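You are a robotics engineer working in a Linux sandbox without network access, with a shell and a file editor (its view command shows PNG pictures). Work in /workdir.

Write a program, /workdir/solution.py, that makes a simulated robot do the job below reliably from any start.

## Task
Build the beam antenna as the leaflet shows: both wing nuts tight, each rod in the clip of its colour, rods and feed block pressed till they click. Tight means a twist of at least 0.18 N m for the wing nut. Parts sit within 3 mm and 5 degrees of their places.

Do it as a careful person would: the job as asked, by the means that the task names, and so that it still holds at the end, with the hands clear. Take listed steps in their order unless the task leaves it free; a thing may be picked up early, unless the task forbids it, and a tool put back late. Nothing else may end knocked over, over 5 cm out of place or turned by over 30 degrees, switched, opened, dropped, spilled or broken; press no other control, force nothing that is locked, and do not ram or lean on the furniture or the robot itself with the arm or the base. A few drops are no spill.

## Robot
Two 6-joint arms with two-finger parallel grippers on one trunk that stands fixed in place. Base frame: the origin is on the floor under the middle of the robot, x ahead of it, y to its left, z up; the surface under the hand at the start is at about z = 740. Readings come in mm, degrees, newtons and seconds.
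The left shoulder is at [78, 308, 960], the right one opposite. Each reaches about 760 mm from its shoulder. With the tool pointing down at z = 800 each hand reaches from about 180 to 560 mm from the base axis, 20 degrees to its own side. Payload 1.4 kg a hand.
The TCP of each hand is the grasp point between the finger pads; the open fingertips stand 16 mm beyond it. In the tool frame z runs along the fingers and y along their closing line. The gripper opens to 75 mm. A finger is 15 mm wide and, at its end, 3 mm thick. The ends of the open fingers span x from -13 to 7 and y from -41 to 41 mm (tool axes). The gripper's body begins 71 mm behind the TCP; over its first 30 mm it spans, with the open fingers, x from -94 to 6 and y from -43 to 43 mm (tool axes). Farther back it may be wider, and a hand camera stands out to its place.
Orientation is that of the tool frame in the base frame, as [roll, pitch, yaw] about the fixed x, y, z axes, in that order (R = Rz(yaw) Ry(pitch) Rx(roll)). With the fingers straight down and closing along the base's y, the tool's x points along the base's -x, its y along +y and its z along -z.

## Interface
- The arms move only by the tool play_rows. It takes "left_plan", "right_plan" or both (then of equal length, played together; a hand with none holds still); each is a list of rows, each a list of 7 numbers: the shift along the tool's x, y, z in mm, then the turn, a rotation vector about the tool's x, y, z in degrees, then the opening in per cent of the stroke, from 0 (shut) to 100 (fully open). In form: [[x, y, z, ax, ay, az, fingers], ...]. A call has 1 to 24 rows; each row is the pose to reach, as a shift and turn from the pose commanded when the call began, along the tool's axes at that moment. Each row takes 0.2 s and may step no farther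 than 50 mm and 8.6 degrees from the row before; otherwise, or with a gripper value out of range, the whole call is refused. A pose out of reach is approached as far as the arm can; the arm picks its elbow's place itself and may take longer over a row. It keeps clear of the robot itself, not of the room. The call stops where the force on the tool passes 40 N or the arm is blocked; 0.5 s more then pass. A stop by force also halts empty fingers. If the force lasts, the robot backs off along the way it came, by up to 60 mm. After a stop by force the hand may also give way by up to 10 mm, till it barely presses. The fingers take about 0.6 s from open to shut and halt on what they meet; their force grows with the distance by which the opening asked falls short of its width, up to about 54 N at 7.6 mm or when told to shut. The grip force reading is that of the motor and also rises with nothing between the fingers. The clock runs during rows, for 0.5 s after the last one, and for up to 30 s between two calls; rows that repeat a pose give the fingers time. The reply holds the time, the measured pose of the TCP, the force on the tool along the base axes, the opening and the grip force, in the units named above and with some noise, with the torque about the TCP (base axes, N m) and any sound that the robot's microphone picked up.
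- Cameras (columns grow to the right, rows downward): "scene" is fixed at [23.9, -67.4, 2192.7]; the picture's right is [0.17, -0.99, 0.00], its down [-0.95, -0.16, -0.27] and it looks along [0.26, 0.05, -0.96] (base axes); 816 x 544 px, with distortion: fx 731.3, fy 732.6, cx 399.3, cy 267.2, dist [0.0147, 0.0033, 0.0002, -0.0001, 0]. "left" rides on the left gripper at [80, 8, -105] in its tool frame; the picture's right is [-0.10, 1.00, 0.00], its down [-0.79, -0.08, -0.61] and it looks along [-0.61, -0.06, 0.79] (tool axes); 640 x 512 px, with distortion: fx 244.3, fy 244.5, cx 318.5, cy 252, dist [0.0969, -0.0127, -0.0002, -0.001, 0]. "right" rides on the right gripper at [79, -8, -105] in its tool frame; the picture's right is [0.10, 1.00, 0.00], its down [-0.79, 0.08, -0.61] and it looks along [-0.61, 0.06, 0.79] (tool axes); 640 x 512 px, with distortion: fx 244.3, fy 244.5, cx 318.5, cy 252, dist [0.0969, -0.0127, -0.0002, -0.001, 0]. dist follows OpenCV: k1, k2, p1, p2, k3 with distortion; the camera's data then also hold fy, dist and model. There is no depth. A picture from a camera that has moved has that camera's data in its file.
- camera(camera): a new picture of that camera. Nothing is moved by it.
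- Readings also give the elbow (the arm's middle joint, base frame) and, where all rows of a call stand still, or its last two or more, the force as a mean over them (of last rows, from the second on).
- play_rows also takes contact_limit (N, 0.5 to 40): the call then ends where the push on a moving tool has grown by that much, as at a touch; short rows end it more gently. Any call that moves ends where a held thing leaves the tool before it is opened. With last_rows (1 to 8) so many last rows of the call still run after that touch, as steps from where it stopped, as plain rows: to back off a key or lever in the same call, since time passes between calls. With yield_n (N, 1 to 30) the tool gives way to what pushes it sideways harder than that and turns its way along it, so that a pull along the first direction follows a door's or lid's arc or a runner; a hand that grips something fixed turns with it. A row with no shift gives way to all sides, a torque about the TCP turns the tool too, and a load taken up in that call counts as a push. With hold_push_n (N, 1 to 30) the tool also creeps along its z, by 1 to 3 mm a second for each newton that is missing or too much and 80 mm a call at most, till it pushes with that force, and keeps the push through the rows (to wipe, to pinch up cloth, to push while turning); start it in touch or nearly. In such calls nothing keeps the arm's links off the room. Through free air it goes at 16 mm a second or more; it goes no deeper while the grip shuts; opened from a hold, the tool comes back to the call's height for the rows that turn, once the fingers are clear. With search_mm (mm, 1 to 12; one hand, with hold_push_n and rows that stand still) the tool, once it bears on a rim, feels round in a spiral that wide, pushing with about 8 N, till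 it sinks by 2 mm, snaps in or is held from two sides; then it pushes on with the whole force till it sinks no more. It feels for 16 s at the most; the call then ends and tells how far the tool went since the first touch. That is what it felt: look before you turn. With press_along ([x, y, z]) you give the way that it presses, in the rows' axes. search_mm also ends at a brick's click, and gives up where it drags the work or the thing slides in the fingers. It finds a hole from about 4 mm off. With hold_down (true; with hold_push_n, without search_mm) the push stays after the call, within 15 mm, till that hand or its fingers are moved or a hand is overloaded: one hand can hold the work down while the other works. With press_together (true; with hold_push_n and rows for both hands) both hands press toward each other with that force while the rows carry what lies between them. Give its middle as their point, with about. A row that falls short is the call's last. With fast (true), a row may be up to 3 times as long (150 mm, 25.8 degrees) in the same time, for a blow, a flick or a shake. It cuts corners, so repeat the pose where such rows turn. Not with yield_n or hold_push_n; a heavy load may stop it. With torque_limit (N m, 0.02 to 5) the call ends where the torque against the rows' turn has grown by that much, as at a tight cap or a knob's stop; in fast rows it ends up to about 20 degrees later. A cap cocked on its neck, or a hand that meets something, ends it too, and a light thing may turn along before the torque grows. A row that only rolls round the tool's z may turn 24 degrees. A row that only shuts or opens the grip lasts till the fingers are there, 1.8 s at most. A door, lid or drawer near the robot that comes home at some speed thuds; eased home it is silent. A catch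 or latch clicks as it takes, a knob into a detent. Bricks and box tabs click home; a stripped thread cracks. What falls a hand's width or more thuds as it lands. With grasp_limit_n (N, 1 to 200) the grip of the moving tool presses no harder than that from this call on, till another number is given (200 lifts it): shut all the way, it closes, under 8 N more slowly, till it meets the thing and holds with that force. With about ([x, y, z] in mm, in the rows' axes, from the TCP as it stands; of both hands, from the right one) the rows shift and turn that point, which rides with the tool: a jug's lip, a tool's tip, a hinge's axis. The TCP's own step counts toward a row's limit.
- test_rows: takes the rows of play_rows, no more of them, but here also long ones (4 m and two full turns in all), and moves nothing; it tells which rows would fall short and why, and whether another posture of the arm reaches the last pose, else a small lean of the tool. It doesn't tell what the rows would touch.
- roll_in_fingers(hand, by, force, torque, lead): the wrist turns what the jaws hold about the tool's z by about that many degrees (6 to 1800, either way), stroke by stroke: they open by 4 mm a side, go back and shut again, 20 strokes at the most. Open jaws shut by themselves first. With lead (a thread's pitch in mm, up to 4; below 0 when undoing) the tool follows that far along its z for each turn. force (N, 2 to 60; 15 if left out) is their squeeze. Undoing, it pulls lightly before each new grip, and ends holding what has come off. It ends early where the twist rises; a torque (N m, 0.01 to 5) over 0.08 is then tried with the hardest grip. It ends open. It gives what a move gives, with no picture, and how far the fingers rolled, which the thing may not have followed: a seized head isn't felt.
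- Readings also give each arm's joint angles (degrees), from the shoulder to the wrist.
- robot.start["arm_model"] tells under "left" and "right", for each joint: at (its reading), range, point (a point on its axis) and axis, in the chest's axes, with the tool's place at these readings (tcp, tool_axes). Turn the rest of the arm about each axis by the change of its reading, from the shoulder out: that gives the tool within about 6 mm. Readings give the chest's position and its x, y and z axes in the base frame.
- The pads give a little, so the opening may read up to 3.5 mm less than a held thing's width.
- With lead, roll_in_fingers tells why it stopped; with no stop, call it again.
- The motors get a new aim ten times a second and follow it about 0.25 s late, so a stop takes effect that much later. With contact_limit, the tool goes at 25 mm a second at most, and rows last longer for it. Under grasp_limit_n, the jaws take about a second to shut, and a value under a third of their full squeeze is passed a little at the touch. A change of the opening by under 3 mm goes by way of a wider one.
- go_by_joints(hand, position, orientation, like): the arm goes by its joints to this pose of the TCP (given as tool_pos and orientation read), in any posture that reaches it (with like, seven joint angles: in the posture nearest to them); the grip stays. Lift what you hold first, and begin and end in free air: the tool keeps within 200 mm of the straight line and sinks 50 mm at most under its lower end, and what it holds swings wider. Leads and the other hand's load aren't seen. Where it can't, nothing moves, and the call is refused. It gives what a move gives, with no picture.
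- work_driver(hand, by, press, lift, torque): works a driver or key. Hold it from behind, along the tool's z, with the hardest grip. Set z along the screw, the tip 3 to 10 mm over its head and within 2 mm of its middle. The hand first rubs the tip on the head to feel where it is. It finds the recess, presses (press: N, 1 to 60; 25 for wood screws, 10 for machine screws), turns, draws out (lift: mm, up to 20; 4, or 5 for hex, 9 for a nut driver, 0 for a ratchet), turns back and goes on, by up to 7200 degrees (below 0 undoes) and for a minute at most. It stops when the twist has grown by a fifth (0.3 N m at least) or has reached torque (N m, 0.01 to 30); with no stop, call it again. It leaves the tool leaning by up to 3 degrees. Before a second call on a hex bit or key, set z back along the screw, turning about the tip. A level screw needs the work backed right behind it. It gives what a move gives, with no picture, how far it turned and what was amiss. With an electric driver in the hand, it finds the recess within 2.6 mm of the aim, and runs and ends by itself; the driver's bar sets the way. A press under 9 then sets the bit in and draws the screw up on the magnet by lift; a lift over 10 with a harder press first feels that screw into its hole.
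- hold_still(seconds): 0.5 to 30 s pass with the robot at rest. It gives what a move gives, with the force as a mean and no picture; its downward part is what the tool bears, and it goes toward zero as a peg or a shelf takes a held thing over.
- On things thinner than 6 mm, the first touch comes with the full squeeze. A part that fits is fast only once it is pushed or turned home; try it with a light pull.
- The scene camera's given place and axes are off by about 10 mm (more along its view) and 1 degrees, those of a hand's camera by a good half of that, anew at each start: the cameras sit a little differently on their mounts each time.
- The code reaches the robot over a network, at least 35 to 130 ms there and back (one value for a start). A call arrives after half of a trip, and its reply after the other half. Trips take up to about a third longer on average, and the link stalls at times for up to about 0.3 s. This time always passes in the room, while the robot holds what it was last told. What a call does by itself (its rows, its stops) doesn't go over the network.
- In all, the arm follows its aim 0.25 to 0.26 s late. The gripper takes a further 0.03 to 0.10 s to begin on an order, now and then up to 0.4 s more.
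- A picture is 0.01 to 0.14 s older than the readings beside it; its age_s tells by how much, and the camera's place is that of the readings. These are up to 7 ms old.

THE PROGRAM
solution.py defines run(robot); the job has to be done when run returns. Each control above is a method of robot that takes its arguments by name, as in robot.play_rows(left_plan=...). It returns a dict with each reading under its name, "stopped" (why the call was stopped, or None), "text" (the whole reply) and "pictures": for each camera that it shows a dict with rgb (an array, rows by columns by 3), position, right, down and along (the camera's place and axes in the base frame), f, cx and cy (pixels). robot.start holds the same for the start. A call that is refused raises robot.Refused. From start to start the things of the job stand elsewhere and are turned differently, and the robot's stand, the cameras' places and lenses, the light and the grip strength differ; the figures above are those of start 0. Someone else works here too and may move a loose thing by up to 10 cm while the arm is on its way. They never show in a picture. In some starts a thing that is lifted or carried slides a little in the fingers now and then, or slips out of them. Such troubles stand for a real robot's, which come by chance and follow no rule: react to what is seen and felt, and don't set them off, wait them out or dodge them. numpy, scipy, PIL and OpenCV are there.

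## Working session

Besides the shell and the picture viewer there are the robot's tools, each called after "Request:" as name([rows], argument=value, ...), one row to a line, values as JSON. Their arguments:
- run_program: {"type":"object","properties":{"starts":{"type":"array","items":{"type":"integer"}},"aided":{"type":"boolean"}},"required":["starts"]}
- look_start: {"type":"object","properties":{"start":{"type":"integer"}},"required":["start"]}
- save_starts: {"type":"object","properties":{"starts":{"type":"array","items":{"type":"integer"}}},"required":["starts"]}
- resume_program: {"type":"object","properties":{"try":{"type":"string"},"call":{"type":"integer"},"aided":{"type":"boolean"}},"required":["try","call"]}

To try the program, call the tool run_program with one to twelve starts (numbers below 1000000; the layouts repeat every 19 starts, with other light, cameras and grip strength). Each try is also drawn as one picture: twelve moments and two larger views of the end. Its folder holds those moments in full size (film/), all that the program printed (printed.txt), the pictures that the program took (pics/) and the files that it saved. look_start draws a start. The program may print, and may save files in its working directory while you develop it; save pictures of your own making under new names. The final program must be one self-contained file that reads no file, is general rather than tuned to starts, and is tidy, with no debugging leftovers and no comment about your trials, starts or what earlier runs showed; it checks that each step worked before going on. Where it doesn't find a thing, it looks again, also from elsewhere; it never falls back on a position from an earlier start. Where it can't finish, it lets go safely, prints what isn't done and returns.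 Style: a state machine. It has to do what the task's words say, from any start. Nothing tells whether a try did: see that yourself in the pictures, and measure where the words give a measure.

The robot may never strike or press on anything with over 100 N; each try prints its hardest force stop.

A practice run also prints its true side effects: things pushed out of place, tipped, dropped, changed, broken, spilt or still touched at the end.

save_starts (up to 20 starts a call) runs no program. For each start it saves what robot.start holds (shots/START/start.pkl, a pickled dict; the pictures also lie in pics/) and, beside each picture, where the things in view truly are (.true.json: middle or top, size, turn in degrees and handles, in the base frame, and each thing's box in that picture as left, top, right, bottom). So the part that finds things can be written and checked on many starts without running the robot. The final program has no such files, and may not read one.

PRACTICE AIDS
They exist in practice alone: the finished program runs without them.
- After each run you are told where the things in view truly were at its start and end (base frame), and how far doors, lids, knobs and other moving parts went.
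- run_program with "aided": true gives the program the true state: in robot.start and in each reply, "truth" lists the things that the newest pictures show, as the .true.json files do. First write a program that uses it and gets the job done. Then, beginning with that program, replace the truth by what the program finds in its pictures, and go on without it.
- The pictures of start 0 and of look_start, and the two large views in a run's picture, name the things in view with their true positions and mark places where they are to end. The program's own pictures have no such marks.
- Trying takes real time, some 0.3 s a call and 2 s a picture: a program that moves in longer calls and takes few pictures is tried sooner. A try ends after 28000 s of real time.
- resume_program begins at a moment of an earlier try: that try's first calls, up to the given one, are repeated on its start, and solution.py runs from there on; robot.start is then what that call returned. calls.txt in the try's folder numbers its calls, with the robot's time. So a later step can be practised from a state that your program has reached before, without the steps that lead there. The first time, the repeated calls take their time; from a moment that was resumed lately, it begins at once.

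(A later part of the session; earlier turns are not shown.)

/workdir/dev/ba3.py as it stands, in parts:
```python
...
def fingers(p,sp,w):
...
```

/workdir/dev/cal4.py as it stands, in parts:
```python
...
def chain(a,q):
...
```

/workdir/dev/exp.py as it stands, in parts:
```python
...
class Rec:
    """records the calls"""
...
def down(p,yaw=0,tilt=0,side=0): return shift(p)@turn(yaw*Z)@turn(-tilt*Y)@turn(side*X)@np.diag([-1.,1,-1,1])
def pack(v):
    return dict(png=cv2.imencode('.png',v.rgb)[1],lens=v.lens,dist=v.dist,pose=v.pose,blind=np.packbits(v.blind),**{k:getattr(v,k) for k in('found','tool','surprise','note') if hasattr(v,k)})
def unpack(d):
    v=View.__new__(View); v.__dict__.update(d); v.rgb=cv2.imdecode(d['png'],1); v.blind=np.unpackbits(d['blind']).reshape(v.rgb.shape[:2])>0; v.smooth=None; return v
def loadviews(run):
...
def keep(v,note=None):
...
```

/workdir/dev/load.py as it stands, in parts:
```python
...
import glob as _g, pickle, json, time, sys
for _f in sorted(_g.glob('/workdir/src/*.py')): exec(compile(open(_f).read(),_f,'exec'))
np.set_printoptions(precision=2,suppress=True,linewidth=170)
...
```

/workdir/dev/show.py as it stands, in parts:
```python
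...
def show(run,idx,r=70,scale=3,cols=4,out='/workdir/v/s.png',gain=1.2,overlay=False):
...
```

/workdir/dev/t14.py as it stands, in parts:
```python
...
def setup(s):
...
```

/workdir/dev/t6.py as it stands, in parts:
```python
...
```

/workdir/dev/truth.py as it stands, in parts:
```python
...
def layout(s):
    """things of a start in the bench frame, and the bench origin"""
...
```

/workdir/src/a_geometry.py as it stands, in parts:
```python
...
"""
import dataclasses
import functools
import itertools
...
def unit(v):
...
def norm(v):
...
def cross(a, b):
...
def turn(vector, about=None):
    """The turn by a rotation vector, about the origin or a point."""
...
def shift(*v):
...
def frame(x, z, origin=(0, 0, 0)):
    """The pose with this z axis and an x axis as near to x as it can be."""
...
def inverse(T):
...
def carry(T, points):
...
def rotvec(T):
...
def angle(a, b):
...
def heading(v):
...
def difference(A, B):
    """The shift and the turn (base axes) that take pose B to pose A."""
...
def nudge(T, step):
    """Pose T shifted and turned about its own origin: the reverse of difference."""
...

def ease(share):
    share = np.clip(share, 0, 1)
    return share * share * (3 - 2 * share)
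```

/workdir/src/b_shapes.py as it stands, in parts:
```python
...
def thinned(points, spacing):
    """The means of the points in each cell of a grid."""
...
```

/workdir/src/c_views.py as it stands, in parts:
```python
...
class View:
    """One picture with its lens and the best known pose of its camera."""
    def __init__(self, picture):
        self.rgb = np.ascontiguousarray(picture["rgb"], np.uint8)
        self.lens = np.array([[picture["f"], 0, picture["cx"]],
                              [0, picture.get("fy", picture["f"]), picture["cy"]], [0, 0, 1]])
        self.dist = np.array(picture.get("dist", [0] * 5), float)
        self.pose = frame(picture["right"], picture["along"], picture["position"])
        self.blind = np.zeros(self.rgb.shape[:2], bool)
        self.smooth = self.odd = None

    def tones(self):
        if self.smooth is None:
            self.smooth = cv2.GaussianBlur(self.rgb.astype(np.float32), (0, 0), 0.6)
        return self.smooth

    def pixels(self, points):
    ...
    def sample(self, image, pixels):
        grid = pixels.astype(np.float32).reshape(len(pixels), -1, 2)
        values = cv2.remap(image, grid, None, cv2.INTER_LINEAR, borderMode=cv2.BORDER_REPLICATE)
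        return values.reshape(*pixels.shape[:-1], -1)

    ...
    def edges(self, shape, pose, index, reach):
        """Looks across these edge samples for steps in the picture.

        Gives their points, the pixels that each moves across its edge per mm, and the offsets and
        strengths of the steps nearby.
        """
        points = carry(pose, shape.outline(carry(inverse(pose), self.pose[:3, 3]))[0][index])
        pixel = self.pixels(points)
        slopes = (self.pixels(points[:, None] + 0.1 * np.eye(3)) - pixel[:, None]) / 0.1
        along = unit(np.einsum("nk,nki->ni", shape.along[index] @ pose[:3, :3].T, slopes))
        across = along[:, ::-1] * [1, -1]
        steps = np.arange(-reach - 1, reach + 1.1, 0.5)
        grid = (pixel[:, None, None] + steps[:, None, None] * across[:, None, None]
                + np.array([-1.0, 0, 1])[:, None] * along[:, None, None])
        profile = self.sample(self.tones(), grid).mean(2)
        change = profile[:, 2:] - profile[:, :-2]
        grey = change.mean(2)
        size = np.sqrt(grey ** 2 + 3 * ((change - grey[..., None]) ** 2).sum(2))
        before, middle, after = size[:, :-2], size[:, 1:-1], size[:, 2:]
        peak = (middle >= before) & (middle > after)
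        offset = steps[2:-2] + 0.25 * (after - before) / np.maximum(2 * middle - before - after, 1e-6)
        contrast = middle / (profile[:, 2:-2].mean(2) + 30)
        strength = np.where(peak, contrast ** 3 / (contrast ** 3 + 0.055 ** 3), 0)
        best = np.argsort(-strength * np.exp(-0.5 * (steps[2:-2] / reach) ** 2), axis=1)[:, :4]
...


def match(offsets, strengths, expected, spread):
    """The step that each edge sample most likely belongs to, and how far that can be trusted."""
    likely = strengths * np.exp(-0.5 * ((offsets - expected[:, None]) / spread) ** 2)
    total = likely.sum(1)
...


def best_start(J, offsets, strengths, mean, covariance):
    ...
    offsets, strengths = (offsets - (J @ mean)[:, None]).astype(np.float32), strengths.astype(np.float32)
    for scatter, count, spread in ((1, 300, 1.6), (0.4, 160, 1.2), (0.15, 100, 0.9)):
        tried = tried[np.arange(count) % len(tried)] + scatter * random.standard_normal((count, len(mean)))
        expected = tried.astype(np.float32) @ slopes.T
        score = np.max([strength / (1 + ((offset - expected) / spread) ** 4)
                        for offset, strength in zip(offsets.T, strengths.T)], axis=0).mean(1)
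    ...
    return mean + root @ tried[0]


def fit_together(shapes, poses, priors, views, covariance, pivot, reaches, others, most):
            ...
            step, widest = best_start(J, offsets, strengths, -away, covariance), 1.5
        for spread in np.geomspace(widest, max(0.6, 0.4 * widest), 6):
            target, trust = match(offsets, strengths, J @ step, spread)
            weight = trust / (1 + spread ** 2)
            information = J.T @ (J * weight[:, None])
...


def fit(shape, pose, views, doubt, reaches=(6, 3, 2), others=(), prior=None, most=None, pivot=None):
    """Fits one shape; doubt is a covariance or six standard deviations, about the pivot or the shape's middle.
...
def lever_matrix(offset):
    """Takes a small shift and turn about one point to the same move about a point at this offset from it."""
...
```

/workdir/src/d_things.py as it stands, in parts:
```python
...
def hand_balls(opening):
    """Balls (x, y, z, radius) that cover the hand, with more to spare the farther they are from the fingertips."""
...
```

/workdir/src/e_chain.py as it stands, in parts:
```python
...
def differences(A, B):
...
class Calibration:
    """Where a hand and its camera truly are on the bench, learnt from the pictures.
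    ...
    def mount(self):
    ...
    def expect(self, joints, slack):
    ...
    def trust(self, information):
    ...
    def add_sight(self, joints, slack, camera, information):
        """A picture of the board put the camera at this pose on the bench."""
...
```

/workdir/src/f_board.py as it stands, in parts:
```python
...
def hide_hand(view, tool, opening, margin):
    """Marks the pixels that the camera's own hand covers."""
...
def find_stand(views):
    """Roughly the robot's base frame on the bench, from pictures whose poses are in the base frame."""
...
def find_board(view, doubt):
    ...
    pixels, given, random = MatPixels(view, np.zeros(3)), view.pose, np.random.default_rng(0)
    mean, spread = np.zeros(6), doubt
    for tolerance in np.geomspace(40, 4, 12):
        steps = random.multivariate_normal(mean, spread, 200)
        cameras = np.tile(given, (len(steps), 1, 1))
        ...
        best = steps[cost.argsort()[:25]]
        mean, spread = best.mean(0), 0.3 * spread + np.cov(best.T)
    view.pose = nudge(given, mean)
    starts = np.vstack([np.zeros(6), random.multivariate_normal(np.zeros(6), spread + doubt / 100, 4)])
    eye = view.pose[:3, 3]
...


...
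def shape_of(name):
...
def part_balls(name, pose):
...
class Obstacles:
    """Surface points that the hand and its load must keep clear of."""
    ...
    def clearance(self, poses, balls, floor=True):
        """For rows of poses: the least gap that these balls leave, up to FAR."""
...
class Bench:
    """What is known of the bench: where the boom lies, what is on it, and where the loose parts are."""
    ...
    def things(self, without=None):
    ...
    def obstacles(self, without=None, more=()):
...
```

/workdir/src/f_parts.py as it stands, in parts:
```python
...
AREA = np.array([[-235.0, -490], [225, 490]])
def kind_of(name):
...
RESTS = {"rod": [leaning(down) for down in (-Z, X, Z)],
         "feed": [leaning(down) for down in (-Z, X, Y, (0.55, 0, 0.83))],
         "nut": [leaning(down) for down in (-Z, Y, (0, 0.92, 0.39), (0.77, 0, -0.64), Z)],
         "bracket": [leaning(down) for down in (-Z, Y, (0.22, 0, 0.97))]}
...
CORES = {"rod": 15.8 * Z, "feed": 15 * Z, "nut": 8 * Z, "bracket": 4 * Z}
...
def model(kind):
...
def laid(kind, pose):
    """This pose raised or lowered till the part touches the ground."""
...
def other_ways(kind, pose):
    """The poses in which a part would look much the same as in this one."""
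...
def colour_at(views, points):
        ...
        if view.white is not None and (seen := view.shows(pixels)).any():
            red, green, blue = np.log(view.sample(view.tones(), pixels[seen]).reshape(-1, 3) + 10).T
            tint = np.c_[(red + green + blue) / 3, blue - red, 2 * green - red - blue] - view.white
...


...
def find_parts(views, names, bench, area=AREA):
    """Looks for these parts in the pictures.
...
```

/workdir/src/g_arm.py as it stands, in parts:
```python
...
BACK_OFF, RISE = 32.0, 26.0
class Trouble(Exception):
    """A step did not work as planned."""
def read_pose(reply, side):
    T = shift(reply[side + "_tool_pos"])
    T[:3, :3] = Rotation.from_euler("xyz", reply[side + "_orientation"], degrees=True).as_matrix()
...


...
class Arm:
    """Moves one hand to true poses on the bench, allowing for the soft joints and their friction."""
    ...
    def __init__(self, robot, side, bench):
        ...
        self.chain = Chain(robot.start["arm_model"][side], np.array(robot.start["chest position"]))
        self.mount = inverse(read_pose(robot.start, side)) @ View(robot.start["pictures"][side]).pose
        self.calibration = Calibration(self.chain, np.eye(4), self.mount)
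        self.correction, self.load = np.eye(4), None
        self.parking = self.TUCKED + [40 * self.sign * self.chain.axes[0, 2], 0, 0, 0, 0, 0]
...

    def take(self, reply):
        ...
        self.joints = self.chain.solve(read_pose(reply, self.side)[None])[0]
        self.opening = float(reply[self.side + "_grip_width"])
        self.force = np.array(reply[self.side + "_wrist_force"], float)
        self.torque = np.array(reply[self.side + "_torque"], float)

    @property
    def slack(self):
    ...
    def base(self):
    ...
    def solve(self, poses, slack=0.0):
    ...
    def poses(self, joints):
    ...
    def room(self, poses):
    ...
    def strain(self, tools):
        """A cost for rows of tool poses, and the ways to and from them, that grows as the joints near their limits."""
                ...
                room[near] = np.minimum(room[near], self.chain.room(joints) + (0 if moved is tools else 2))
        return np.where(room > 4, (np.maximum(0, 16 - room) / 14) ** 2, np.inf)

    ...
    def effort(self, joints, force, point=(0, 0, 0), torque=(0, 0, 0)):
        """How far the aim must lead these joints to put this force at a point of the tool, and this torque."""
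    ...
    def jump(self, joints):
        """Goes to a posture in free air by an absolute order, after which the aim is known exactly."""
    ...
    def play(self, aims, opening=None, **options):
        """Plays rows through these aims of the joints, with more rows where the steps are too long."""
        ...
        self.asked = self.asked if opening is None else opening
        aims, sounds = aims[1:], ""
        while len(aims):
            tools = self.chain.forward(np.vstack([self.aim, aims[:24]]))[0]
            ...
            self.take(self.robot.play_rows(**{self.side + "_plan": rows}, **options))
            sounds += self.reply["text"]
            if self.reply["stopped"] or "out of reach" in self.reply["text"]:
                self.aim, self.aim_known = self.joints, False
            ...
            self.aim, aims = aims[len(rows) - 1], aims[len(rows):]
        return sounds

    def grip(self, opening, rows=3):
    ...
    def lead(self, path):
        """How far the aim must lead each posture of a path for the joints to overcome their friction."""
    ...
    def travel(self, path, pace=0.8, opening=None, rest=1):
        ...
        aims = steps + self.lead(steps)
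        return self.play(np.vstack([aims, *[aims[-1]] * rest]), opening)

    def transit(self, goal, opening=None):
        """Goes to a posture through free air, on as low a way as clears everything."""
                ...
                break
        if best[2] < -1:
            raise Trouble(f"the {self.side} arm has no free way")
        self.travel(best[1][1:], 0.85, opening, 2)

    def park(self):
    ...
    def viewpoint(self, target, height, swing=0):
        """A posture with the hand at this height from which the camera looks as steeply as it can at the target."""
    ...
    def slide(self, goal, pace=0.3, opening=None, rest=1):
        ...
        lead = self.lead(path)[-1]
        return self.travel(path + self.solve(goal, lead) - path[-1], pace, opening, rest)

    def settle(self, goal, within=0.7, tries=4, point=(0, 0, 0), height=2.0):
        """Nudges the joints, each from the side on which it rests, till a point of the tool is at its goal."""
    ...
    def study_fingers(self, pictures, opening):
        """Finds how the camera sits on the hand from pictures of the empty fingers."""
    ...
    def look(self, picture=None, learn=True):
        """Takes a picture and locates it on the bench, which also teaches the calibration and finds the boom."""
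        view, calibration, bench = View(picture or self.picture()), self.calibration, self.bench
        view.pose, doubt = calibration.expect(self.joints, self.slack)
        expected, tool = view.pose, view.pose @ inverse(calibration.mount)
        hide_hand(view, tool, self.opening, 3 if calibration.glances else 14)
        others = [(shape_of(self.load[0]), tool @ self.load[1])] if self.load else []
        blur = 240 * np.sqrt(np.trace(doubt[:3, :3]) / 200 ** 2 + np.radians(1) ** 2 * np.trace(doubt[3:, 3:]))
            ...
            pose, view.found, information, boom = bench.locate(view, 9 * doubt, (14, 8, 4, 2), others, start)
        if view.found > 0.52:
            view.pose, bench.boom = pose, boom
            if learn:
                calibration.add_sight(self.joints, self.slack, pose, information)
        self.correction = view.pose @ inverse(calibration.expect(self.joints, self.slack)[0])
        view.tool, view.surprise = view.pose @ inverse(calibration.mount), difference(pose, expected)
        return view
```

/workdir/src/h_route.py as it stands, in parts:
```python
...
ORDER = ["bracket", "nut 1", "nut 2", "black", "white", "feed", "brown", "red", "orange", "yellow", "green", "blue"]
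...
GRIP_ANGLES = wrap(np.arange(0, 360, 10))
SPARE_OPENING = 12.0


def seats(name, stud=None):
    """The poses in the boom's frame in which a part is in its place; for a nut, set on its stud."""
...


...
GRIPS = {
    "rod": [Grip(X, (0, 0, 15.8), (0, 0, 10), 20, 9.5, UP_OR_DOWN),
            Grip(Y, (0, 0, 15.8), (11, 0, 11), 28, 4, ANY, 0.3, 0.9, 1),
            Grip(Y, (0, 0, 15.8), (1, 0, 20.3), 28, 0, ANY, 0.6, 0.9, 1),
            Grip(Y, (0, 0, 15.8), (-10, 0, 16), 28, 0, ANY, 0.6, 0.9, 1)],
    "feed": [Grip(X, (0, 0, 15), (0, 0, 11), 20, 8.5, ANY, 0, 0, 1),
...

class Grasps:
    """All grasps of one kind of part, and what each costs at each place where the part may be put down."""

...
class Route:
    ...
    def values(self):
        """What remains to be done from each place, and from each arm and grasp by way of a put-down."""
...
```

```bash
cd /workdir; python - <<'EOF'
s=open('src/h_route.py').read()
head=s[:s.index("class Grasps:")]
body='''# Holds that only serve to fetch a part: the axes that the closing line may have, the point held, the width there,
# the range of that point's z in the tool frame, how far askew the fingers may close, and the risk.
FETCHES = {
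    "rod": [(X, (0, 0, 15.8), 20, (9, 16), 18, 0), (Y, (0, 0, 15.8), 28, (12, 20), 12, 0.5),
            *((X + Z, (0, y, 15.8), 6, (9, 13), 18, abs(y) / 120) for y in (-52, -30, 30, 52))],
    "feed": [(X, (0, 0, 15), 20, (8, 16), 25, 0), (Y, (0, 0, 15), 30, (8, 16), 22, 0)],
    "nut": [(X, (0, 0, 15), 31.6, (10, 15), 22, 0), (Y, (0, 0, 6), 12, (11, 15), 42, 0),
            *((Y, (x, 0, 15), 2.6, (9, 14), 42, 0.4) for x in (-13, 13))],
    "bracket": [(X, (0, 0, 9), 18.5, (11, 14), 18, 0), (Y, (0, 0, 6), 35.8, (9, 14), 20, 0.1)]}


@dataclasses.dataclass
class Pick:
    """How to pick a part up: the tool's pose in the part's frame before the fingers close, and after."""
    cost: float
    arm: Arm = None
    before: np.ndarray = None
    after: np.ndarray = None
    width: float = 0.0
    opening: float = 0.0


def tilts(tools):
    return np.degrees(np.arccos(np.clip(-tools[..., 2, 2], -1, 1)))


def posture_costs(arm, tools):
    """A cost for rows of tool poses that grows as they lean over and as the joints near their limits."""
    body = hand_balls(40)[hand_balls(40)[:, 3] > 10]
    usable = tilts(tools) < 58
    usable[usable] = (tools[usable][:, 2, :3] @ body[:, :3].T + tools[usable][:, 2, 3:] - body[:, 3]).min(1) > TABLE
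    costs = np.full(len(tools), np.inf, np.float32)
    costs[usable] = arm.strain(tools[usable]) + (tilts(tools[usable]) / 70) ** 2
    return costs


def tightness(tools, opening, obstacles, rises):
    """A cost for tool poses, and the ways to and from them, that grows as the hand comes near other things."""
    balls = hand_balls(round(opening))
    tips, rest = balls[balls[:, 2] > 0], balls[balls[:, 2] <= 0]
    gaps = np.minimum(obstacles.clearance(tools, tips) + 2, obstacles.clearance(tools, rest))
    for moved in (tools @ shift(0, 0, -14), tools @ shift(0, 0, -BACK_OFF), *(shift(0, 0, z) @ tools for z in rises)):
        if (free := gaps > 0).any():
            gaps[free] = np.minimum(gaps[free], obstacles.clearance(moved[free], balls))
    return np.where(gaps > 0, 0.15 * np.maximum(0, 6 - gaps) + 1.2 * np.maximum(0, 2 - gaps), np.inf)


def span(shape, grasps):
    """For rows of tool poses in a part's frame: the opening at which the fingers just pass the part."""
    points = (thinned(shape.cloud, 2.5) - grasps[:, None, :3, 3]) @ grasps[:, :3, :3]
    back = np.interp(points[..., 2], *np.array(FINGER)[::-1, [0, 2]].T)
    between = (points[..., 2] < 17.5) & (points[..., 0] < 7.5) & (points[..., 0] > back - 1.5)
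    return 2 * (abs(points[..., 1]) * between).max(1)


class Grasps:
    """All grasps of one kind of part, and what each costs at each place where the part may be put down."""

    def __init__(self, kind, arms):
        self.kind, self.arms = kind, arms
        rows = list(itertools.product(GRIPS[kind], (1, -1), GRIP_ANGLES))
        self.grips, self.angles = [grip for grip, _, _ in rows], np.array([a for _, _, a in rows])
        self.poses = np.array([grip.pose(a, side) for grip, side, a in rows])
        self.widths = np.array([grip.width for grip in self.grips])
        self.mounting_risks = np.array([grip.mounting_risk for grip in self.grips])
        longest = Obstacles([SHAPES["black" if kind == "rod" else kind].cloud])
        self.risks = np.array([
            grip.risk if any(low <= abs(a) <= high for low, high in grip.angles)
            and longest.clearance(T, hand_balls(round(grip.width + 6)), False)[0] > -0.5 else np.inf
            for (grip, _, a), T in zip(rows, self.poses)], np.float32)
        self.places = self.table = None

    def reach(self, poses):
        """For each arm, pose of the part and grasp: the cost of the posture and of the grip."""
        usable = np.isfinite(self.risks)
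        costs = np.full((len(self.arms), len(poses), len(self.poses)), np.inf, np.float32)
        tools = (poses[:, None] @ self.poses[usable]).reshape(-1, 4, 4)
        for cost, arm in zip(costs, self.arms):
            cost[:, usable] = posture_costs(arm, tools).reshape(len(poses), -1)
        return costs + self.risks

    def staging(self):
        """Places on the bare mat where the part may be put down, and the costs of all grasps there."""
        if self.table is None:
            rests = [laid(self.kind, rest @ shift(-CORES[self.kind])) for rest in RESTS[self.kind][:2]]
            draws = np.random.default_rng(0).uniform((-178, -310, 0), (125, 310, 360), (7000, 3))
            places = np.array([shift(x, y, 0) @ turn(yaw * Z) @ rests[k % 3 == 0 and self.kind != "bracket"]
                               for k, (x, y, yaw) in enumerate(draws)])
            fixture = Obstacles([FIXTURE.cloud])
            self.places = places[fixture.clearance(places, coarse_balls(model(self.kind)), False) > 4][:2200]
            self.table = np.concatenate([self.reach(some) for some in np.array_split(self.places, 22)], axis=1)
        return self.places, self.table

    def crowding(self, pose, wanted, obstacles, rises):
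        """A cost for each wanted grasp of the part at this pose that grows as the hand comes near other things."""
        costs = np.full(len(self.poses), np.inf, np.float32)
        for width in np.unique(self.widths[wanted]):
            some = wanted & (self.widths == width)
            costs[some] = tightness(pose @ self.poses[some], width + SPARE_OPENING, obstacles, rises)
        return costs

    def gripping(self, pose, obstacles):
        """For each arm and grasp, the cost of picking the part up where it lies."""
        costs = self.reach(pose[None])[:, 0]
        return costs + self.crowding(pose, np.isfinite(costs).any(0), obstacles, (RISE,))

    def leaned(self, costs):
        """The costs of putting the part down, given that it may be let go leaning a little."""
        families = costs.reshape(*costs.shape[:-1], -1, len(GRIP_ANGLES))
        limits = np.array([grip.lean for grip in self.grips[::len(GRIP_ANGLES)]])[:, None]
        least = families
        for step in (-2, -1, 1, 2):
            extra = np.where(abs(step) <= limits, LEAN_COST * abs(step), np.inf).astype(np.float32)
            least = np.minimum(least, np.roll(families, step, -1) + extra)
        return least.reshape(costs.shape)

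    def like(self, grasp):
        """Which of the grasps hold the part nearly as this one does."""
        point = shift(carry(grasp, (0, 0, 12)))
        off = differences(np.linalg.inv(self.poses) @ point, (inverse(grasp) @ point)[None])
        return (np.linalg.norm(off[:, :3], axis=1) < 7) & (np.linalg.norm(off[:, 3:], axis=1) < 11)

    def fetch(self, pose, obstacles, seed=0):
        """The best of many holds that may be askew, for a part that no proper grasp can get at."""
        random, best, count = np.random.default_rng(seed), Pick(np.inf), 2500
        for arm, (axes, point, width, depths, limit, risk) in itertools.product(self.arms, FETCHES[self.kind]):
            angles = np.c_[random.normal(heading(pose[:3, 3] - arm.base), 35, count), random.uniform(-57, 10, count),
                           random.uniform(-160, 160, count)]
            before = np.tile(np.eye(4), (count, 1, 1))
            before[:, :3, :3] = pose[:3, :3].T @ Rotation.from_euler("ZYZ", angles, True).as_matrix() @ DOWN[:3, :3]
            depth = random.uniform(*depths, count)
            before[:, :3, 3] = point - before[:, :3, 2] * depth[:, None]
            line = before[:, :3, 1]
            skew = np.degrees(np.arccos((line * unit(line * axes)).sum(1).clip(-1, 1)))
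            costs = np.where(skew < limit, risk + (skew / limit) ** 2 + 0.6 * (depth - depths[0]) / np.ptp(depths), np.inf)
            costs[skew < limit] += posture_costs(arm, pose @ before[skew < limit])
            some = [k for k in np.argsort(costs)[:220] if costs[k] < best.cost]
            if not some:
                continue
            before, line, costs, skew = before[some], line[some], costs[some], skew[some]
            after = np.array([turn(a * unit(cross(y, unit(y * axes))), np.array(point)) @ T
                              for a, y, T in zip(skew, line, before)])
            costs[span(model(self.kind), after) > width + 1.5] = np.inf
            openings = 4 * np.ceil((np.maximum(span(model(self.kind), before), width) + 7) / 4)
            for opening in np.unique(openings[np.isfinite(costs)]):
                alike = (openings == opening) & np.isfinite(costs)
                costs[alike] += tightness(pose @ before[alike], opening, obstacles, (RISE,))
            if costs[k := costs.argmin()] < best.cost:
                best = Pick(costs[k], arm, before[k], after[k], width, openings[k])
        return best


def coarse_balls(shape):
    points = thinned(shape.cloud, 14)
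    return np.c_[points, np.full(len(points), 5.0)]


def covered(name, pose, obstacles):
    """Whether something is in the way of lifting this part straight up."""
    gaps = obstacles.clearance([shift(0, 0, z) @ pose for z in (0, 9, 18, RISE)], part_balls(name, np.eye(4)), False)
    return gaps[1:].min() < min(gaps[0] - 1.5, 1)


def upcoming(bench, names):
    """The shapes and poses that these parts will have on the boom."""
    return [(shape_of(name), bench.boom @ seats(name)[0]) for name in names]


class Route:
    """The cheapest way to get one part to its place, if need be by putting it down and gripping it anew.

    If other parts are to be mounted before it, the route begins by putting it down where it stays within reach.
    """

    HOP = 1.0

    def __init__(self, grasps, bench, name, coming=(), away_from=None):
        self.grasps, self.bench, self.name, self.early, self.away_from = grasps, bench, name, bool(coming), away_from
        self.now = bench.obstacles(name)
        self.later = bench.obstacles(name, upcoming(bench, coming)) if coming else self.now
        self.seats = bench.boom @ seats(name)
        costs = self.turnable(grasps.reach(self.seats))
        for k, seat in enumerate(self.seats):
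            wanted = np.isfinite(costs[:, k]).any(0) & (abs(grasps.angles) <= 50)
            costs[:, k] += grasps.crowding(seat, wanted, self.later, (14, RISE))
        self.finish = (costs.min(1) + grasps.mounting_risks).astype(np.float32)
        self.places = None

    def turnable(self, costs):
        """The costs at each seat, along the second axis, allowing for the first turn that a nut is given."""
        return np.maximum.reduce([np.roll(costs, k, 1) for k in range(5 if kind_of(self.name) == "nut" else 1)])

    def stage(self):
        """Finds the free places for putting the part down."""
        if self.places is None:
            places, table = self.grasps.staging()
            balls = coarse_balls(shape_of(self.name))
            gaps = np.min([self.later.clearance(shift(0, 0, z) @ places, balls, False) for z in (0, 16, 32)], axis=0)
            costs = 0.015 * (Obstacles.FAR - gaps)
            neighbours = [(pose, 90, 0.5) for name, pose in self.bench.loose.items() if name != self.name]
            for pose, radius, cost in neighbours + [(self.away_from, 220, 3)] * (self.away_from is not None):
                costs += cost * np.maximum(0, 1 - np.linalg.norm(places[:, :2, 3] - pose[:2, 3], axis=1) / radius)
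            free = (gaps > 4) & np.isfinite(table).any((0, 2))
            self.places, self.checked = places[free], np.zeros(free.sum(), bool)
            self.table, self.rents = table[:, free], costs[free].astype(np.float32)
            self.putting = self.grasps.leaned(self.table)
            self.appraise()

    def appraise(self):
        """Works out what remains to be done from each place, and from each arm and grasp by way of a put-down."""
        holding = self.finish
        for _ in range(3):
            self.lying = (self.table + holding[:, None]).min((0, 2), initial=np.inf) + self.rents + self.HOP
            self.onward = (self.putting + self.lying[:, None]).min(1, initial=np.inf)
            holding = np.minimum(self.finish, self.onward)

    def holds_good(self, place):
        """Whether the crowding at all places on the way on from this one was known; if not, it now is at one more."""
        for _ in range(3):
            if not self.checked[place]:
                wanted = np.isfinite(self.table[:, place]).any(0)
                self.table[:, place] += self.grasps.crowding(self.places[place], wanted, self.later, (RISE,))
                self.putting[:, place], self.checked[place] = self.grasps.leaned(self.table[:, place]), True
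                self.appraise()
                return False
            costs = self.table[:, place] + np.minimum(self.finish, self.onward)
            arm, grasp = np.unravel_index(costs.argmin(), costs.shape)
            if self.finish[arm, grasp] <= self.onward[arm, grasp]:
                break
            place = (self.putting[arm, :, grasp] + self.lying).argmin()
        return True

    def pick(self, shunned=()):
        """The start of the best route from where the part lies. Shunned picks have failed before."""
        pose, grasps = self.bench.loose[self.name], self.grasps
        if covered(self.name, pose, self.now):
            return Pick(np.inf)
        start = grasps.gripping(pose, self.now)
        for failed in shunned:
            start[grasps.arms.index(failed.arm)] += 0.7 * grasps.like(failed.before)
        costs = start + (np.inf if self.early or self.away_from is not None else self.finish)
        if np.isfinite(start).any() and costs.min() > start.min() + self.HOP + 0.3:
            self.stage()
            for _ in range(150 if len(self.places) else 0):
                round_about = start + self.onward
                arm, grasp = np.unravel_index(round_about.argmin(), start.shape)
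                if round_about.min() >= costs.min():
                    break
                if self.holds_good((self.putting[arm, :, grasp] + self.lying).argmin()):
                    costs = np.minimum(costs, round_about)
                    break
        arm, k = np.unravel_index(costs.argmin(), costs.shape)
        best = Pick(float(costs.min()), grasps.arms[arm], grasps.poses[k], grasps.poses[k], grasps.widths[k],
                    grasps.widths[k] + SPARE_OPENING)
        if start[arm, k] > 1.6 or best.cost > 6:
            fetch = grasps.fetch(pose, self.now, len(shunned))
            fetch.cost += self.HOP + 1.2
            best = min(best, fetch, key=lambda pick: pick.cost)
        return best

    def destination(self, arm, held, impatience):
        """Where to take the part that this arm holds, and whether that is its seat. None if there is nowhere."""
        grasp, opening = inverse(held), max(arm.opening + 1, 4) + SPARE_OPENING - 2
        like, best = self.grasps.like(grasp), (np.inf, None, False)
        if like.any() and not self.early and self.away_from is None:
            costs = self.turnable(posture_costs(arm, self.seats @ grasp)[None])[0]
            costs[costs < 9] += tightness(self.seats[costs < 9] @ grasp, opening, self.now, (14, RISE))
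            risk = (self.grasps.risks + self.grasps.mounting_risks)[like].min()
            best = costs.min() + risk - impatience, self.seats[costs.argmin()], True
        if best[0] > self.HOP + 0.3:
            self.stage()
            limit = max([0, *(grip.lean for grip in itertools.compress(self.grasps.grips, like))])
            ways = [(step, turn(half * Z) @ turn(10 * step * grasp[:3, 1], CORES[self.grasps.kind]))
                    for step in range(-limit, limit + 1) for half in (0, 180)]
            costs = np.array([posture_costs(arm, self.places @ way @ grasp) + LEAN_COST * abs(step) for step, way in ways])
            for _ in range(300 if len(self.places) else 0):
                way, place = np.unravel_index((costs + self.lying).argmin(), costs.shape)
                if (cost := costs[way, place] + self.lying[place]) >= best[0]:
                    break
                pose = laid(self.grasps.kind, self.places[place] @ ways[way][1])
                cost += tightness((pose @ grasp)[None], opening, self.now, (RISE,))[0]
                if cost >= best[0] or self.holds_good(place):
                    costs[way, place], best = np.inf, min(best, (cost, pose, False), key=lambda option: option[0])
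        note("destination", best[0], best[2], None if best[1] is None else best[1][:3, 3])
        return best[1:] if np.isfinite(best[0]) else None
'''
head=head.replace("SPARE_OPENING = 12.0\n","SPARE_OPENING, LEAN_COST = 12.0, 0.35\n").replace("def seats(name, stud=None):","def seats(name):")
open('src/h_route.py','w').write(head.rstrip('\n')+'\n\n'+body)
s=open('src/g_arm.py').read()
s=s.replace("return np.where(room > 4, (np.maximum(0, 16 - room) / 14) ** 2, np.inf)","return np.where(room > 0, (np.maximum(0, 16 - room) / 14) ** 2 + 0.4 * np.maximum(0, 4 - room), np.inf)")
open('src/g_arm.py','w').write(s)
s=open('dev/load.py').read()
if 'def note' not in s: s=s.replace("for _f in sorted","LOG=[None]\ndef note(*a):\n    if LOG[0]: LOG[0](*[round(float(x),2) if isinstance(x,(float,np.floating)) else x for x in a])\nfor _f in sorted")
open('dev/load.py','w').write(s)
EOF
cat > dev/t18.py <<'EOF'
from t14 import *
def sim(bench,arms,G,n,coming=(),away=None):
    out=''
    for hop in range(4):
        r=Route(G[kind_of(n)],bench,n,coming,away); p=r.pick()
        if not np.isfinite(p.cost): return out+'!pick',False
        fetch=p.before is not p.after and not np.allclose(p.before,p.after) or p.width<7
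        out+=f"{p.cost:.1f}{p.arm.side[0]}{'F' if fetch else ''}{p.width:.0f}/{tilts(bench.loose[n]@p.before):.0f}"
        p.arm.opening=p.width-1; d=r.destination(p.arm,inverse(p.after),.4+hop*.7)
        if d is None: return out+'!dest',False
        if d[1]: return out+f">{tilts(d[0]@p.after):.0f}",True
        P=d[0]; k=kind_of(n); best=min((T for _,f,T in other_ways(k,P)),key=lambda T:norm(rotvec(T@inverse(P))))
        bench.loose[n]=best; out+=f"@{P[0,3]:.0f},{P[1,3]:.0f}{'s' if best[2,2]<.5 else ''} "
        if coming or away is not None: return out,True
    return out+'!loop',False
if __name__=='__main__':
  for s in map(int,sys.argv[1:]):
    bench,arms=setup(s); t0=time.time(); G={k:Grasps(k,arms) for k in RESTS}; out=[]
    for i,n in enumerate(ORDER):
        for j,o in enumerate(ORDER[i+1:],i+1):
            P=bench.loose[o]
            if i and norm((P-bench.boom@seats(n)[0])[:2,3])>280: continue
            g=G[kind_of(o)]; now=g.gripping(P,bench.obstacles(o)).min(); ob=bench.obstacles(o,upcoming(bench,[n])); then=g.gripping(P,ob).min()+(np.inf if covered(o,P,ob) else 0)
            if then>2 or then>now+.8: out.append(f"[{o}:{now:.1f}>{then:.1f} {sim(bench,arms,G,o,ORDER[i:j])[0]}]")
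        o,ok=sim(bench,arms,G,n)
        if not ok or '@' in o or float(o[:3])>1.5: out.append(f"{n}:{o}")
        bench.mount(n,seats(n)[0]@shift(0,0,-6.2*('nut' in n)))
    print(s,round(time.time()-t0),*out,flush=True)
EOF
(python dev/t18.py $(seq 0 9) > v/a.txt 2>&1 &  python dev/t18.py $(seq 10 18) > v/b.txt 2>&1; wait); cat v/a.txt v/b.txt
```

```text
0 4 yellow:1.7r28/20>20 green:1.0l20/10@-177,-56 0.0r20/0>0
1 5 [brown:inf>inf 3.0lF6/44@-74,-43 ] red:2.5r28/51>40 orange:1.2l20/0@-173,194 0.2r20/20>20 green:1.1l20/0@-173,194 0.0r20/10>10 blue:1.7r28/20>20
2 11 [orange:2.7>2.7 3.5lF6/30@-164,226s ] nut 1:1.3r32/10@-146,80 0.2l32/20>20 brown:2.2l28/20@-175,48 0.4r20/10>10 orange:2.6r28/40@-175,196 0.0r20/0>0 yellow:1.9r28/30>30
3 5 nut 1:1.0r32/0@-146,80 0.0l32/0>0 green:1.0l20/0@-126,201 0.0r20/0>0
4 6 [nut 1:inf>inf 3.6lF3/34@-66,47 ] orange:1.8l28/0@-177,63 0.2r20/20>20 yellow:2.2r28/40>40 green:1.3l20/20@-177,63 0.2r20/20>20
5 5 green:1.0l20/0@-154,-72 0.0r20/0>0
6 12 red:4.9r28/11@-155,-310s 2.5l28/50@-154,-72 0.0l20/0>0 orange:5.8l28/31@-136,-175s 2.5r28/50@-156,-266 0.0l20/10>10
7 12 black:4.1l28/2@-133,10s 2.5r28/50@-95,-24 0.0l20/0>0 brown:4.6l28/22@-157,13s 2.9r28/50>40 yellow:1.7r28/20>20 green:1.0l20/0@-165,14 0.0r20/0>0
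8 5 white:1.9r28/20>20 red:1.9r28/30>30 green:2.4r28/51>40 blue:4.0r28/1@-135,-255s 2.4r28/50>40
9 8 nut 1:2.3l12/30>30 black:4.1l28/8@-142,-72s 2.5r28/50@-95,-24 0.0l20/10>10 red:1.9r28/30>30 orange:2.5r28/51>40 [blue:0.2>inf 1.4r20/30@-156,-266 ]
10 14 [nut 1:2.3>2.3 3.2lF32/1@-179,-5s ] white:4.5r28/32@-136,-111s 2.5l28/50@-132,65 0.0l20/0>0 feed:1.0r20/0@-74,-43 0.0l20/10>10 brown:3.8l28/31@-177,258 0.4l20/10>10 yellow:3.9r28/1@-142,-72s 2.3r28/50>40
11 4 green:1.0l20/10@-165,14 0.0r20/0>0
12 5 [nut 2:3.4>3.4 2.9lF3/29@-125,225 ] black:2.8l28/40>40 green:1.6r20/50>50
13 6 [brown:0.6>inf 2.5l20/40@-105,233 ] nut 2:1.8r32/40@-175,-84 0.1l32/10>10 white:1.2r20/0@-173,-208 0.2l20/20>20 yellow:2.3r28/40>40 green:1.8l28/10@-154,-72 0.2r20/20>20
14 4 brown:2.9l28/40@-74,-43 0.7r20/40>40 blue:2.3r28/30>30
15 7 [yellow:inf>inf 2.6rF6/19@-142,-72s ] brown:1.9l28/30>30 yellow:2.3r28/50>40 green:2.5l28/49@-143,-1 0.0r20/0>0
16 6 [nut 2:inf>inf 3.1rF3/38@-125,225 ] [brown:inf>inf 2.8lF6/35@-171,55 ] [orange:0.0>inf 1.2l20/10@-173,194 ] green:1.1l20/0@-173,194 0.0r20/10>10
17 6 [feed:0.8>inf 2.2l20/40@-78,25 ] brown:3.0l28/30@-177,-56 0.4r20/10>10 red:1.7r28/20>20 green:1.4l20/30@-102,201 0.0r20/0>0 blue:2.6r28/50@-156,-266 0.0r20/0>0
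18 6 nut 1:2.2r12/12@-146,80 0.2l32/20>20 [green:0.9>inf 3.0l28/40@-174,-224 ] white:2.3r28/30@-132,65 0.4l20/30>30 orange:1.2l20/0@-177,63 0.2r20/20>20
```

```bash
cd /workdir; python - <<'EOF'
s=open('src/a_geometry.py').read()
s=s.replace("import dataclasses\nimport functools","import collections\nimport copy\nimport dataclasses\nimport enum\nimport functools").replace("(B, A))\n\n\n\n\ndef ease","(B, A))\n\n\ndef ease")
open('src/a_geometry.py','w').write(s)
s=open('src/c_views.py').read()
s=s.replace("""        self.smooth = self.odd = None

    def tones(self):
        if self.smooth is None:
            self.smooth = cv2.GaussianBlur(self.rgb.astype(np.float32), (0, 0), 0.6)
        return self.smooth
""","""        self.tones, self.odd = cv2.GaussianBlur(self.rgb, (0, 0), 0.6), None
""").replace("self.tones()","self.tones").replace("return values.reshape(*pixels.shape[:-1], -1)","return values.reshape(*pixels.shape[:-1], -1).astype(np.float32)")
s=s.rstrip('\n')+'''


def spread(*deviations, axes=None):
    """The covariance of a shift and a turn with these standard deviations along and about the axes of a pose."""
    R = np.kron(np.eye(2), np.eye(3) if axes is None else axes[:3, :3])
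    return R @ np.diag(np.square(deviations)) @ R.T


def refine(shape, pose, view, doubt, others=(), start=None):
    """Improves a pose by one more picture, whose edges count for less than if their errors were independent.

    Gives the pose, the share of edges found, and the doubt that remains about the shape's middle.
    """
    lever = lever_matrix(carry(pose, shape.middle) - view.pose[:3, 3])
    doubt = doubt + lever @ view.doubt @ lever.T
    pose, found, information = fit(shape, pose if start is None else start, [view], doubt / 6, (5, 3, 2), others, pose, 260)
    return pose, found, np.linalg.inv(np.linalg.inv(doubt) + information / 6)


def search(shape, pose, view, doubt, others=(), starts=1):
    """The best of some fits that begin at a pose and at random round it, and the share of edges found."""
    steps = np.random.default_rng(0).multivariate_normal(np.zeros(6), doubt, starts) * (np.arange(starts) > 0)[:, None]
    middle = shift(shape.middle)
    return max((fit(shape, nudge(pose @ middle, step) @ inverse(middle), [view], doubt, (12, 6, 3, 2), others, pose, 200)[:2]
                for step in steps), key=lambda result: result[1])
'''
s=s.replace("def match(offsets, strengths, expected, spread):","def match(offsets, strengths, expected, width):").replace("expected[:, None]) / spread) ** 2)","expected[:, None]) / width) ** 2)")
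s=s.replace("for scatter, count, spread in","for scatter, count, width in").replace("(offset - expected) / spread)","(offset - expected) / width)")
s=s.replace("for spread in np.geomspace(widest","for width in np.geomspace(widest").replace("J @ step, spread)","J @ step, width)").replace("(1 + spread ** 2)","(1 + width ** 2)")
open('src/c_views.py','w').write(s)
s=open('src/f_parts.py').read().replace("view.tones()","view.tones"); open('src/f_parts.py','w').write(s)
s=open('src/f_board.py').read()
s=s.replace("mean, spread = np.zeros(6), doubt","mean, scatter = np.zeros(6), doubt").replace("normal(mean, spread, 200)","normal(mean, scatter, 200)").replace("mean, spread = best.mean(0), 0.3 * spread +","mean, scatter = best.mean(0), 0.3 * scatter +").replace("np.zeros(6), spread + doubt","np.zeros(6), scatter + doubt")
open('src/f_board.py','w').write(s)
s=open('dev/exp.py').read()
s=s.replace("v.smooth=None; return v","v.tones=cv2.GaussianBlur(v.rgb,(0,0),.6); v.odd=None; return v").replace("('found','tool','surprise','note')","('found','tool','surprise','note','doubt')")
open('dev/exp.py','w').write(s)

s=open('src/g_arm.py').read()
s=s.replace("self.correction, self.load = np.eye(4), None","self.correction, self.load, self.clicked = np.eye(4), None, False")
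s=s.replace("""        self.torque = np.array(reply[self.side + "_torque"], float)
""","""        self.torque = np.array(reply[self.side + "_torque"], float)
        self.clicked |= any(sound in str(reply.get("heard")) for sound in ("snap", "click"))
""")
s=s.replace("""        aims, sounds = aims[1:], ""
""","""        aims = aims[1:]
""").replace("""            sounds += self.reply["text"]
""","").replace("""        return sounds
""","").replace("        return self.play(np.vstack([aims, *[aims[-1]] * rest]), opening)","        self.play(np.vstack([aims, *[aims[-1]] * rest]), opening)").replace("        return self.travel(path + self.solve","        self.travel(path + self.solve")
s=s.replace("def transit(self, goal, opening=None):","def transit(self, goal, opening=None, rises=2):")
s=s.replace("""        if best[2] < -1:
            raise Trouble(f"the {self.side} arm has no free way")
        self.travel(best[1][1:], 0.85, opening, 2)
""","""        if best[2] > -1:
            self.travel(best[1][1:], 0.85, opening, 2)
        elif rises:
            self.rise()
            self.transit(goal, opening, rises - 1)
        else:
            raise Trouble(f"the {self.side} arm has no free way")

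    def approach(self, goal, opening=None):
        \"\"\"Goes to a pose near the work, from above unless the hand is already there.\"\"\"
        off, above = difference(goal, self.pose), shift(0, 0, RISE) @ goal
        if norm(off[:3]) > 15 or norm(off[3:]) > 12 or not self.aim_known:
            self.transit(self.solve(above if self.room(above)[0] > 0 else goal)[0], opening)
        self.slide(goal, 0.35, opening, 2)

    def rise(self, height=RISE, pace=0.35):
        self.slide(shift(0, 0, height) @ self.pose, pace, rest=2)

    def let_go(self, opening):
        self.load = None
        self.grip(opening)

    def back_off(self):
        self.slide(self.pose @ shift(0, 0, -BACK_OFF), 0.3, rest=2)

    def press(self, tool, force, point):
        \"\"\"Presses straight down with a point of the tool, which meets firm ground when the tool has this pose.\"\"\"
        joints = self.solve(tool)
        aim = joints[0] + self.effort(joints, -force * Z, point)[0]
        aim += 0.5 * self.lead(self.solve(shift(0, 0, -3) @ tool))[0] * (force > 0)
        self.play([self.aim + share * (aim - self.aim) for share in (0.35, 0.7, 1)])
""")
s=s.replace("""        if view.found > 0.52:
            view.pose, bench.boom = pose, boom
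            if learn:
                calibration.add_sight(self.joints, self.slack, pose, information)
        self.correction = view.pose @ inverse(calibration.expect(self.joints, self.slack)[0])
        view.tool, view.surprise = view.pose @ inverse(calibration.mount), difference(pose, expected)
        return view""","""        view.doubt = doubt
        if view.found > 0.52:
            view.pose, bench.boom = pose, boom
            view.doubt = np.linalg.inv(np.linalg.inv(doubt) + calibration.trust(information))
            if learn:
                calibration.add_sight(self.joints, self.slack, pose, information)
        self.correction = view.pose @ inverse(calibration.expect(self.joints, self.slack)[0])
        view.tool = view.pose @ inverse(calibration.mount)
        note("look", self.side, view.found, difference(pose, expected), "boom", carry(bench.boom, BOOM.middle) - BOOM.middle, view)
        return view

    def close_up(self, view):
        \"\"\"The same picture in the tool's frame, for a look at what the fingers hold.\"\"\"
        view = copy.copy(view)
        view.pose, view.doubt = self.calibration.mount, Calibration.GRAIN
        hide_hand(view, np.eye(4), self.opening, 1)
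        return view""")
s=s.replace("""        view.pose, doubt = calibration.expect(self.joints, self.slack)
        expected, tool""","""        view.pose, doubt = calibration.expect(self.joints, self.slack)
        if not learn:
            doubt = doubt + spread(1.5, 1.5, 2, 0.3, 0.3, 0.3)
        expected, tool""")
open('src/g_arm.py','w').write(s.rstrip('\n')+'\n')
EOF
cat > src/i_job.py <<'EOF'


# ---------------------------------------------------------------------------- the job

RIMS = {"rod": 8.6, "feed": 7.2, "bracket": STUD_TOP - BOOM_TOP, "nut": 0.0}
PITCH, AMPLE_TWIST = 1.05, 0.42


class State(enum.Enum):
    LOCATE = "find the board"
    SURVEY = "look over the bench"
    SEEK = "look for a missing part"
    CHOOSE = "choose the next move"
    PICK = "pick a part up"
    CARRY = "carry it"
    PUT_DOWN = "put it down for a better grip"
    INSERT = "set it in its place and press it home"
    START_NUT = "start a nut on its stud"
    TIGHTEN = "turn the nut by one stroke"
    INSPECT = "check the finished antenna"
    RECOVER = "get clear after a mishap"
    FINISH = "let go and draw back"
    DONE = "done"


def at_rest(name, pose):
    """A seen pose made exact if the part plainly stands or lies flat, and the doubt about it."""
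    kind = kind_of(name)
    core = carry(pose, CORES[kind])
    for down in (-Z, X, -X) if kind in ("rod", "feed") else (-Z,):
        down = pose[:3, :3] @ down
        level = turn(angle(down, -Z) * unit(cross(down, -Z)), core) @ pose
        if angle(down, -Z) < (3 if kind == "rod" else 6) and abs(laid(kind, level)[2, 3] - level[2, 3]) < 1.6:
            return laid(kind, level), spread(1.2, 1.2, 0.2, 0.6, 0.6, 2)
    return pose, spread(1.2, 1.2, 0.8, 2.5, 2.5, 2)


def aligned(held, grasp, share):
    """A part's pose in the tool frame once the closing fingers have centred it, and turned it by this share."""
    line, point = held[:3, :3] @ grasp[:3, 1], carry(held @ grasp, (0, 0, 12))
    return shift(0, -point[1], 0) @ turn(share * angle(line, Y) * unit(cross(line, Y)), point) @ held


def turning(pose, degrees, axis):
    """The poses of a hand that turns a nut clockwise by each of these angles."""
    return np.array([shift(0, 0, -PITCH * a / 360) @ turn(-a * Z, axis) @ pose for a in degrees])


def stroke_length(arm, tool, axis, opening, obstacles):
    """How far the hand can turn a nut from this pose."""
    angles = np.arange(0, 216, 5)
    tools = turning(tool, angles, axis)
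    joints = arm.solve(tools)
    free = (arm.chain.room(joints) > 4) & np.r_[True, abs(np.diff(joints, axis=0)).max(1) < 30]
    count = np.argmin(np.r_[free, False])
    if count:
        free[:count:2] = obstacles.clearance(tools[:count:2], hand_balls(round(opening))) > 1
    return 5 * (np.argmin(np.r_[free, False]) - 1)


class Builder:
    """The state machine. Each state is a method that does one step, checks it, and names the next state."""

    def __init__(self, robot):
        self.robot, self.bench = robot, Bench()
        self.arms = [Arm(robot, side, self.bench) for side in ("left", "right")]
        self.grasps = {kind: Grasps(kind, self.arms) for kind in RESTS}
        self.arm, self.name = self.arms[0], None
        self.route = self.plan = self.goal = self.origin = self.grip_doubt = self.threading = None
        self.doubts, self.hints, self.views = {}, {}, []
        self.counts, self.shunned = collections.Counter(), collections.defaultdict(list)
        self.problem, self.inspected = None, False

    def run(self, state=State.LOCATE):
        while state is not State.DONE:
            note("STATE", state, self)
            try:
                state = getattr(self, state.name.lower())()
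            except (Trouble, self.robot.Refused) as trouble:
                note("TROUBLE", trouble)
                self.problem = f"{trouble} (step: {state.value})"
                state = State.RECOVER if self.again("trouble", 30) else State.DONE if state is State.FINISH else State.FINISH
        if self.todo:
            print(f"Not done: {', '.join(self.todo)}. Last problem: {self.problem}.")
        else:
            print("The antenna is built.")

    # ------------------------------------------------------------------ helpers

    @property
    def todo(self):
        return [name for name in ORDER if name not in self.bench.mounted]

    def again(self, what, most):
        """Counts one more try at something, and tells whether that is still within bounds."""
        self.counts[what] += 1
        return self.counts[what] <= most

    def use(self, arm):
        for other in self.arms:
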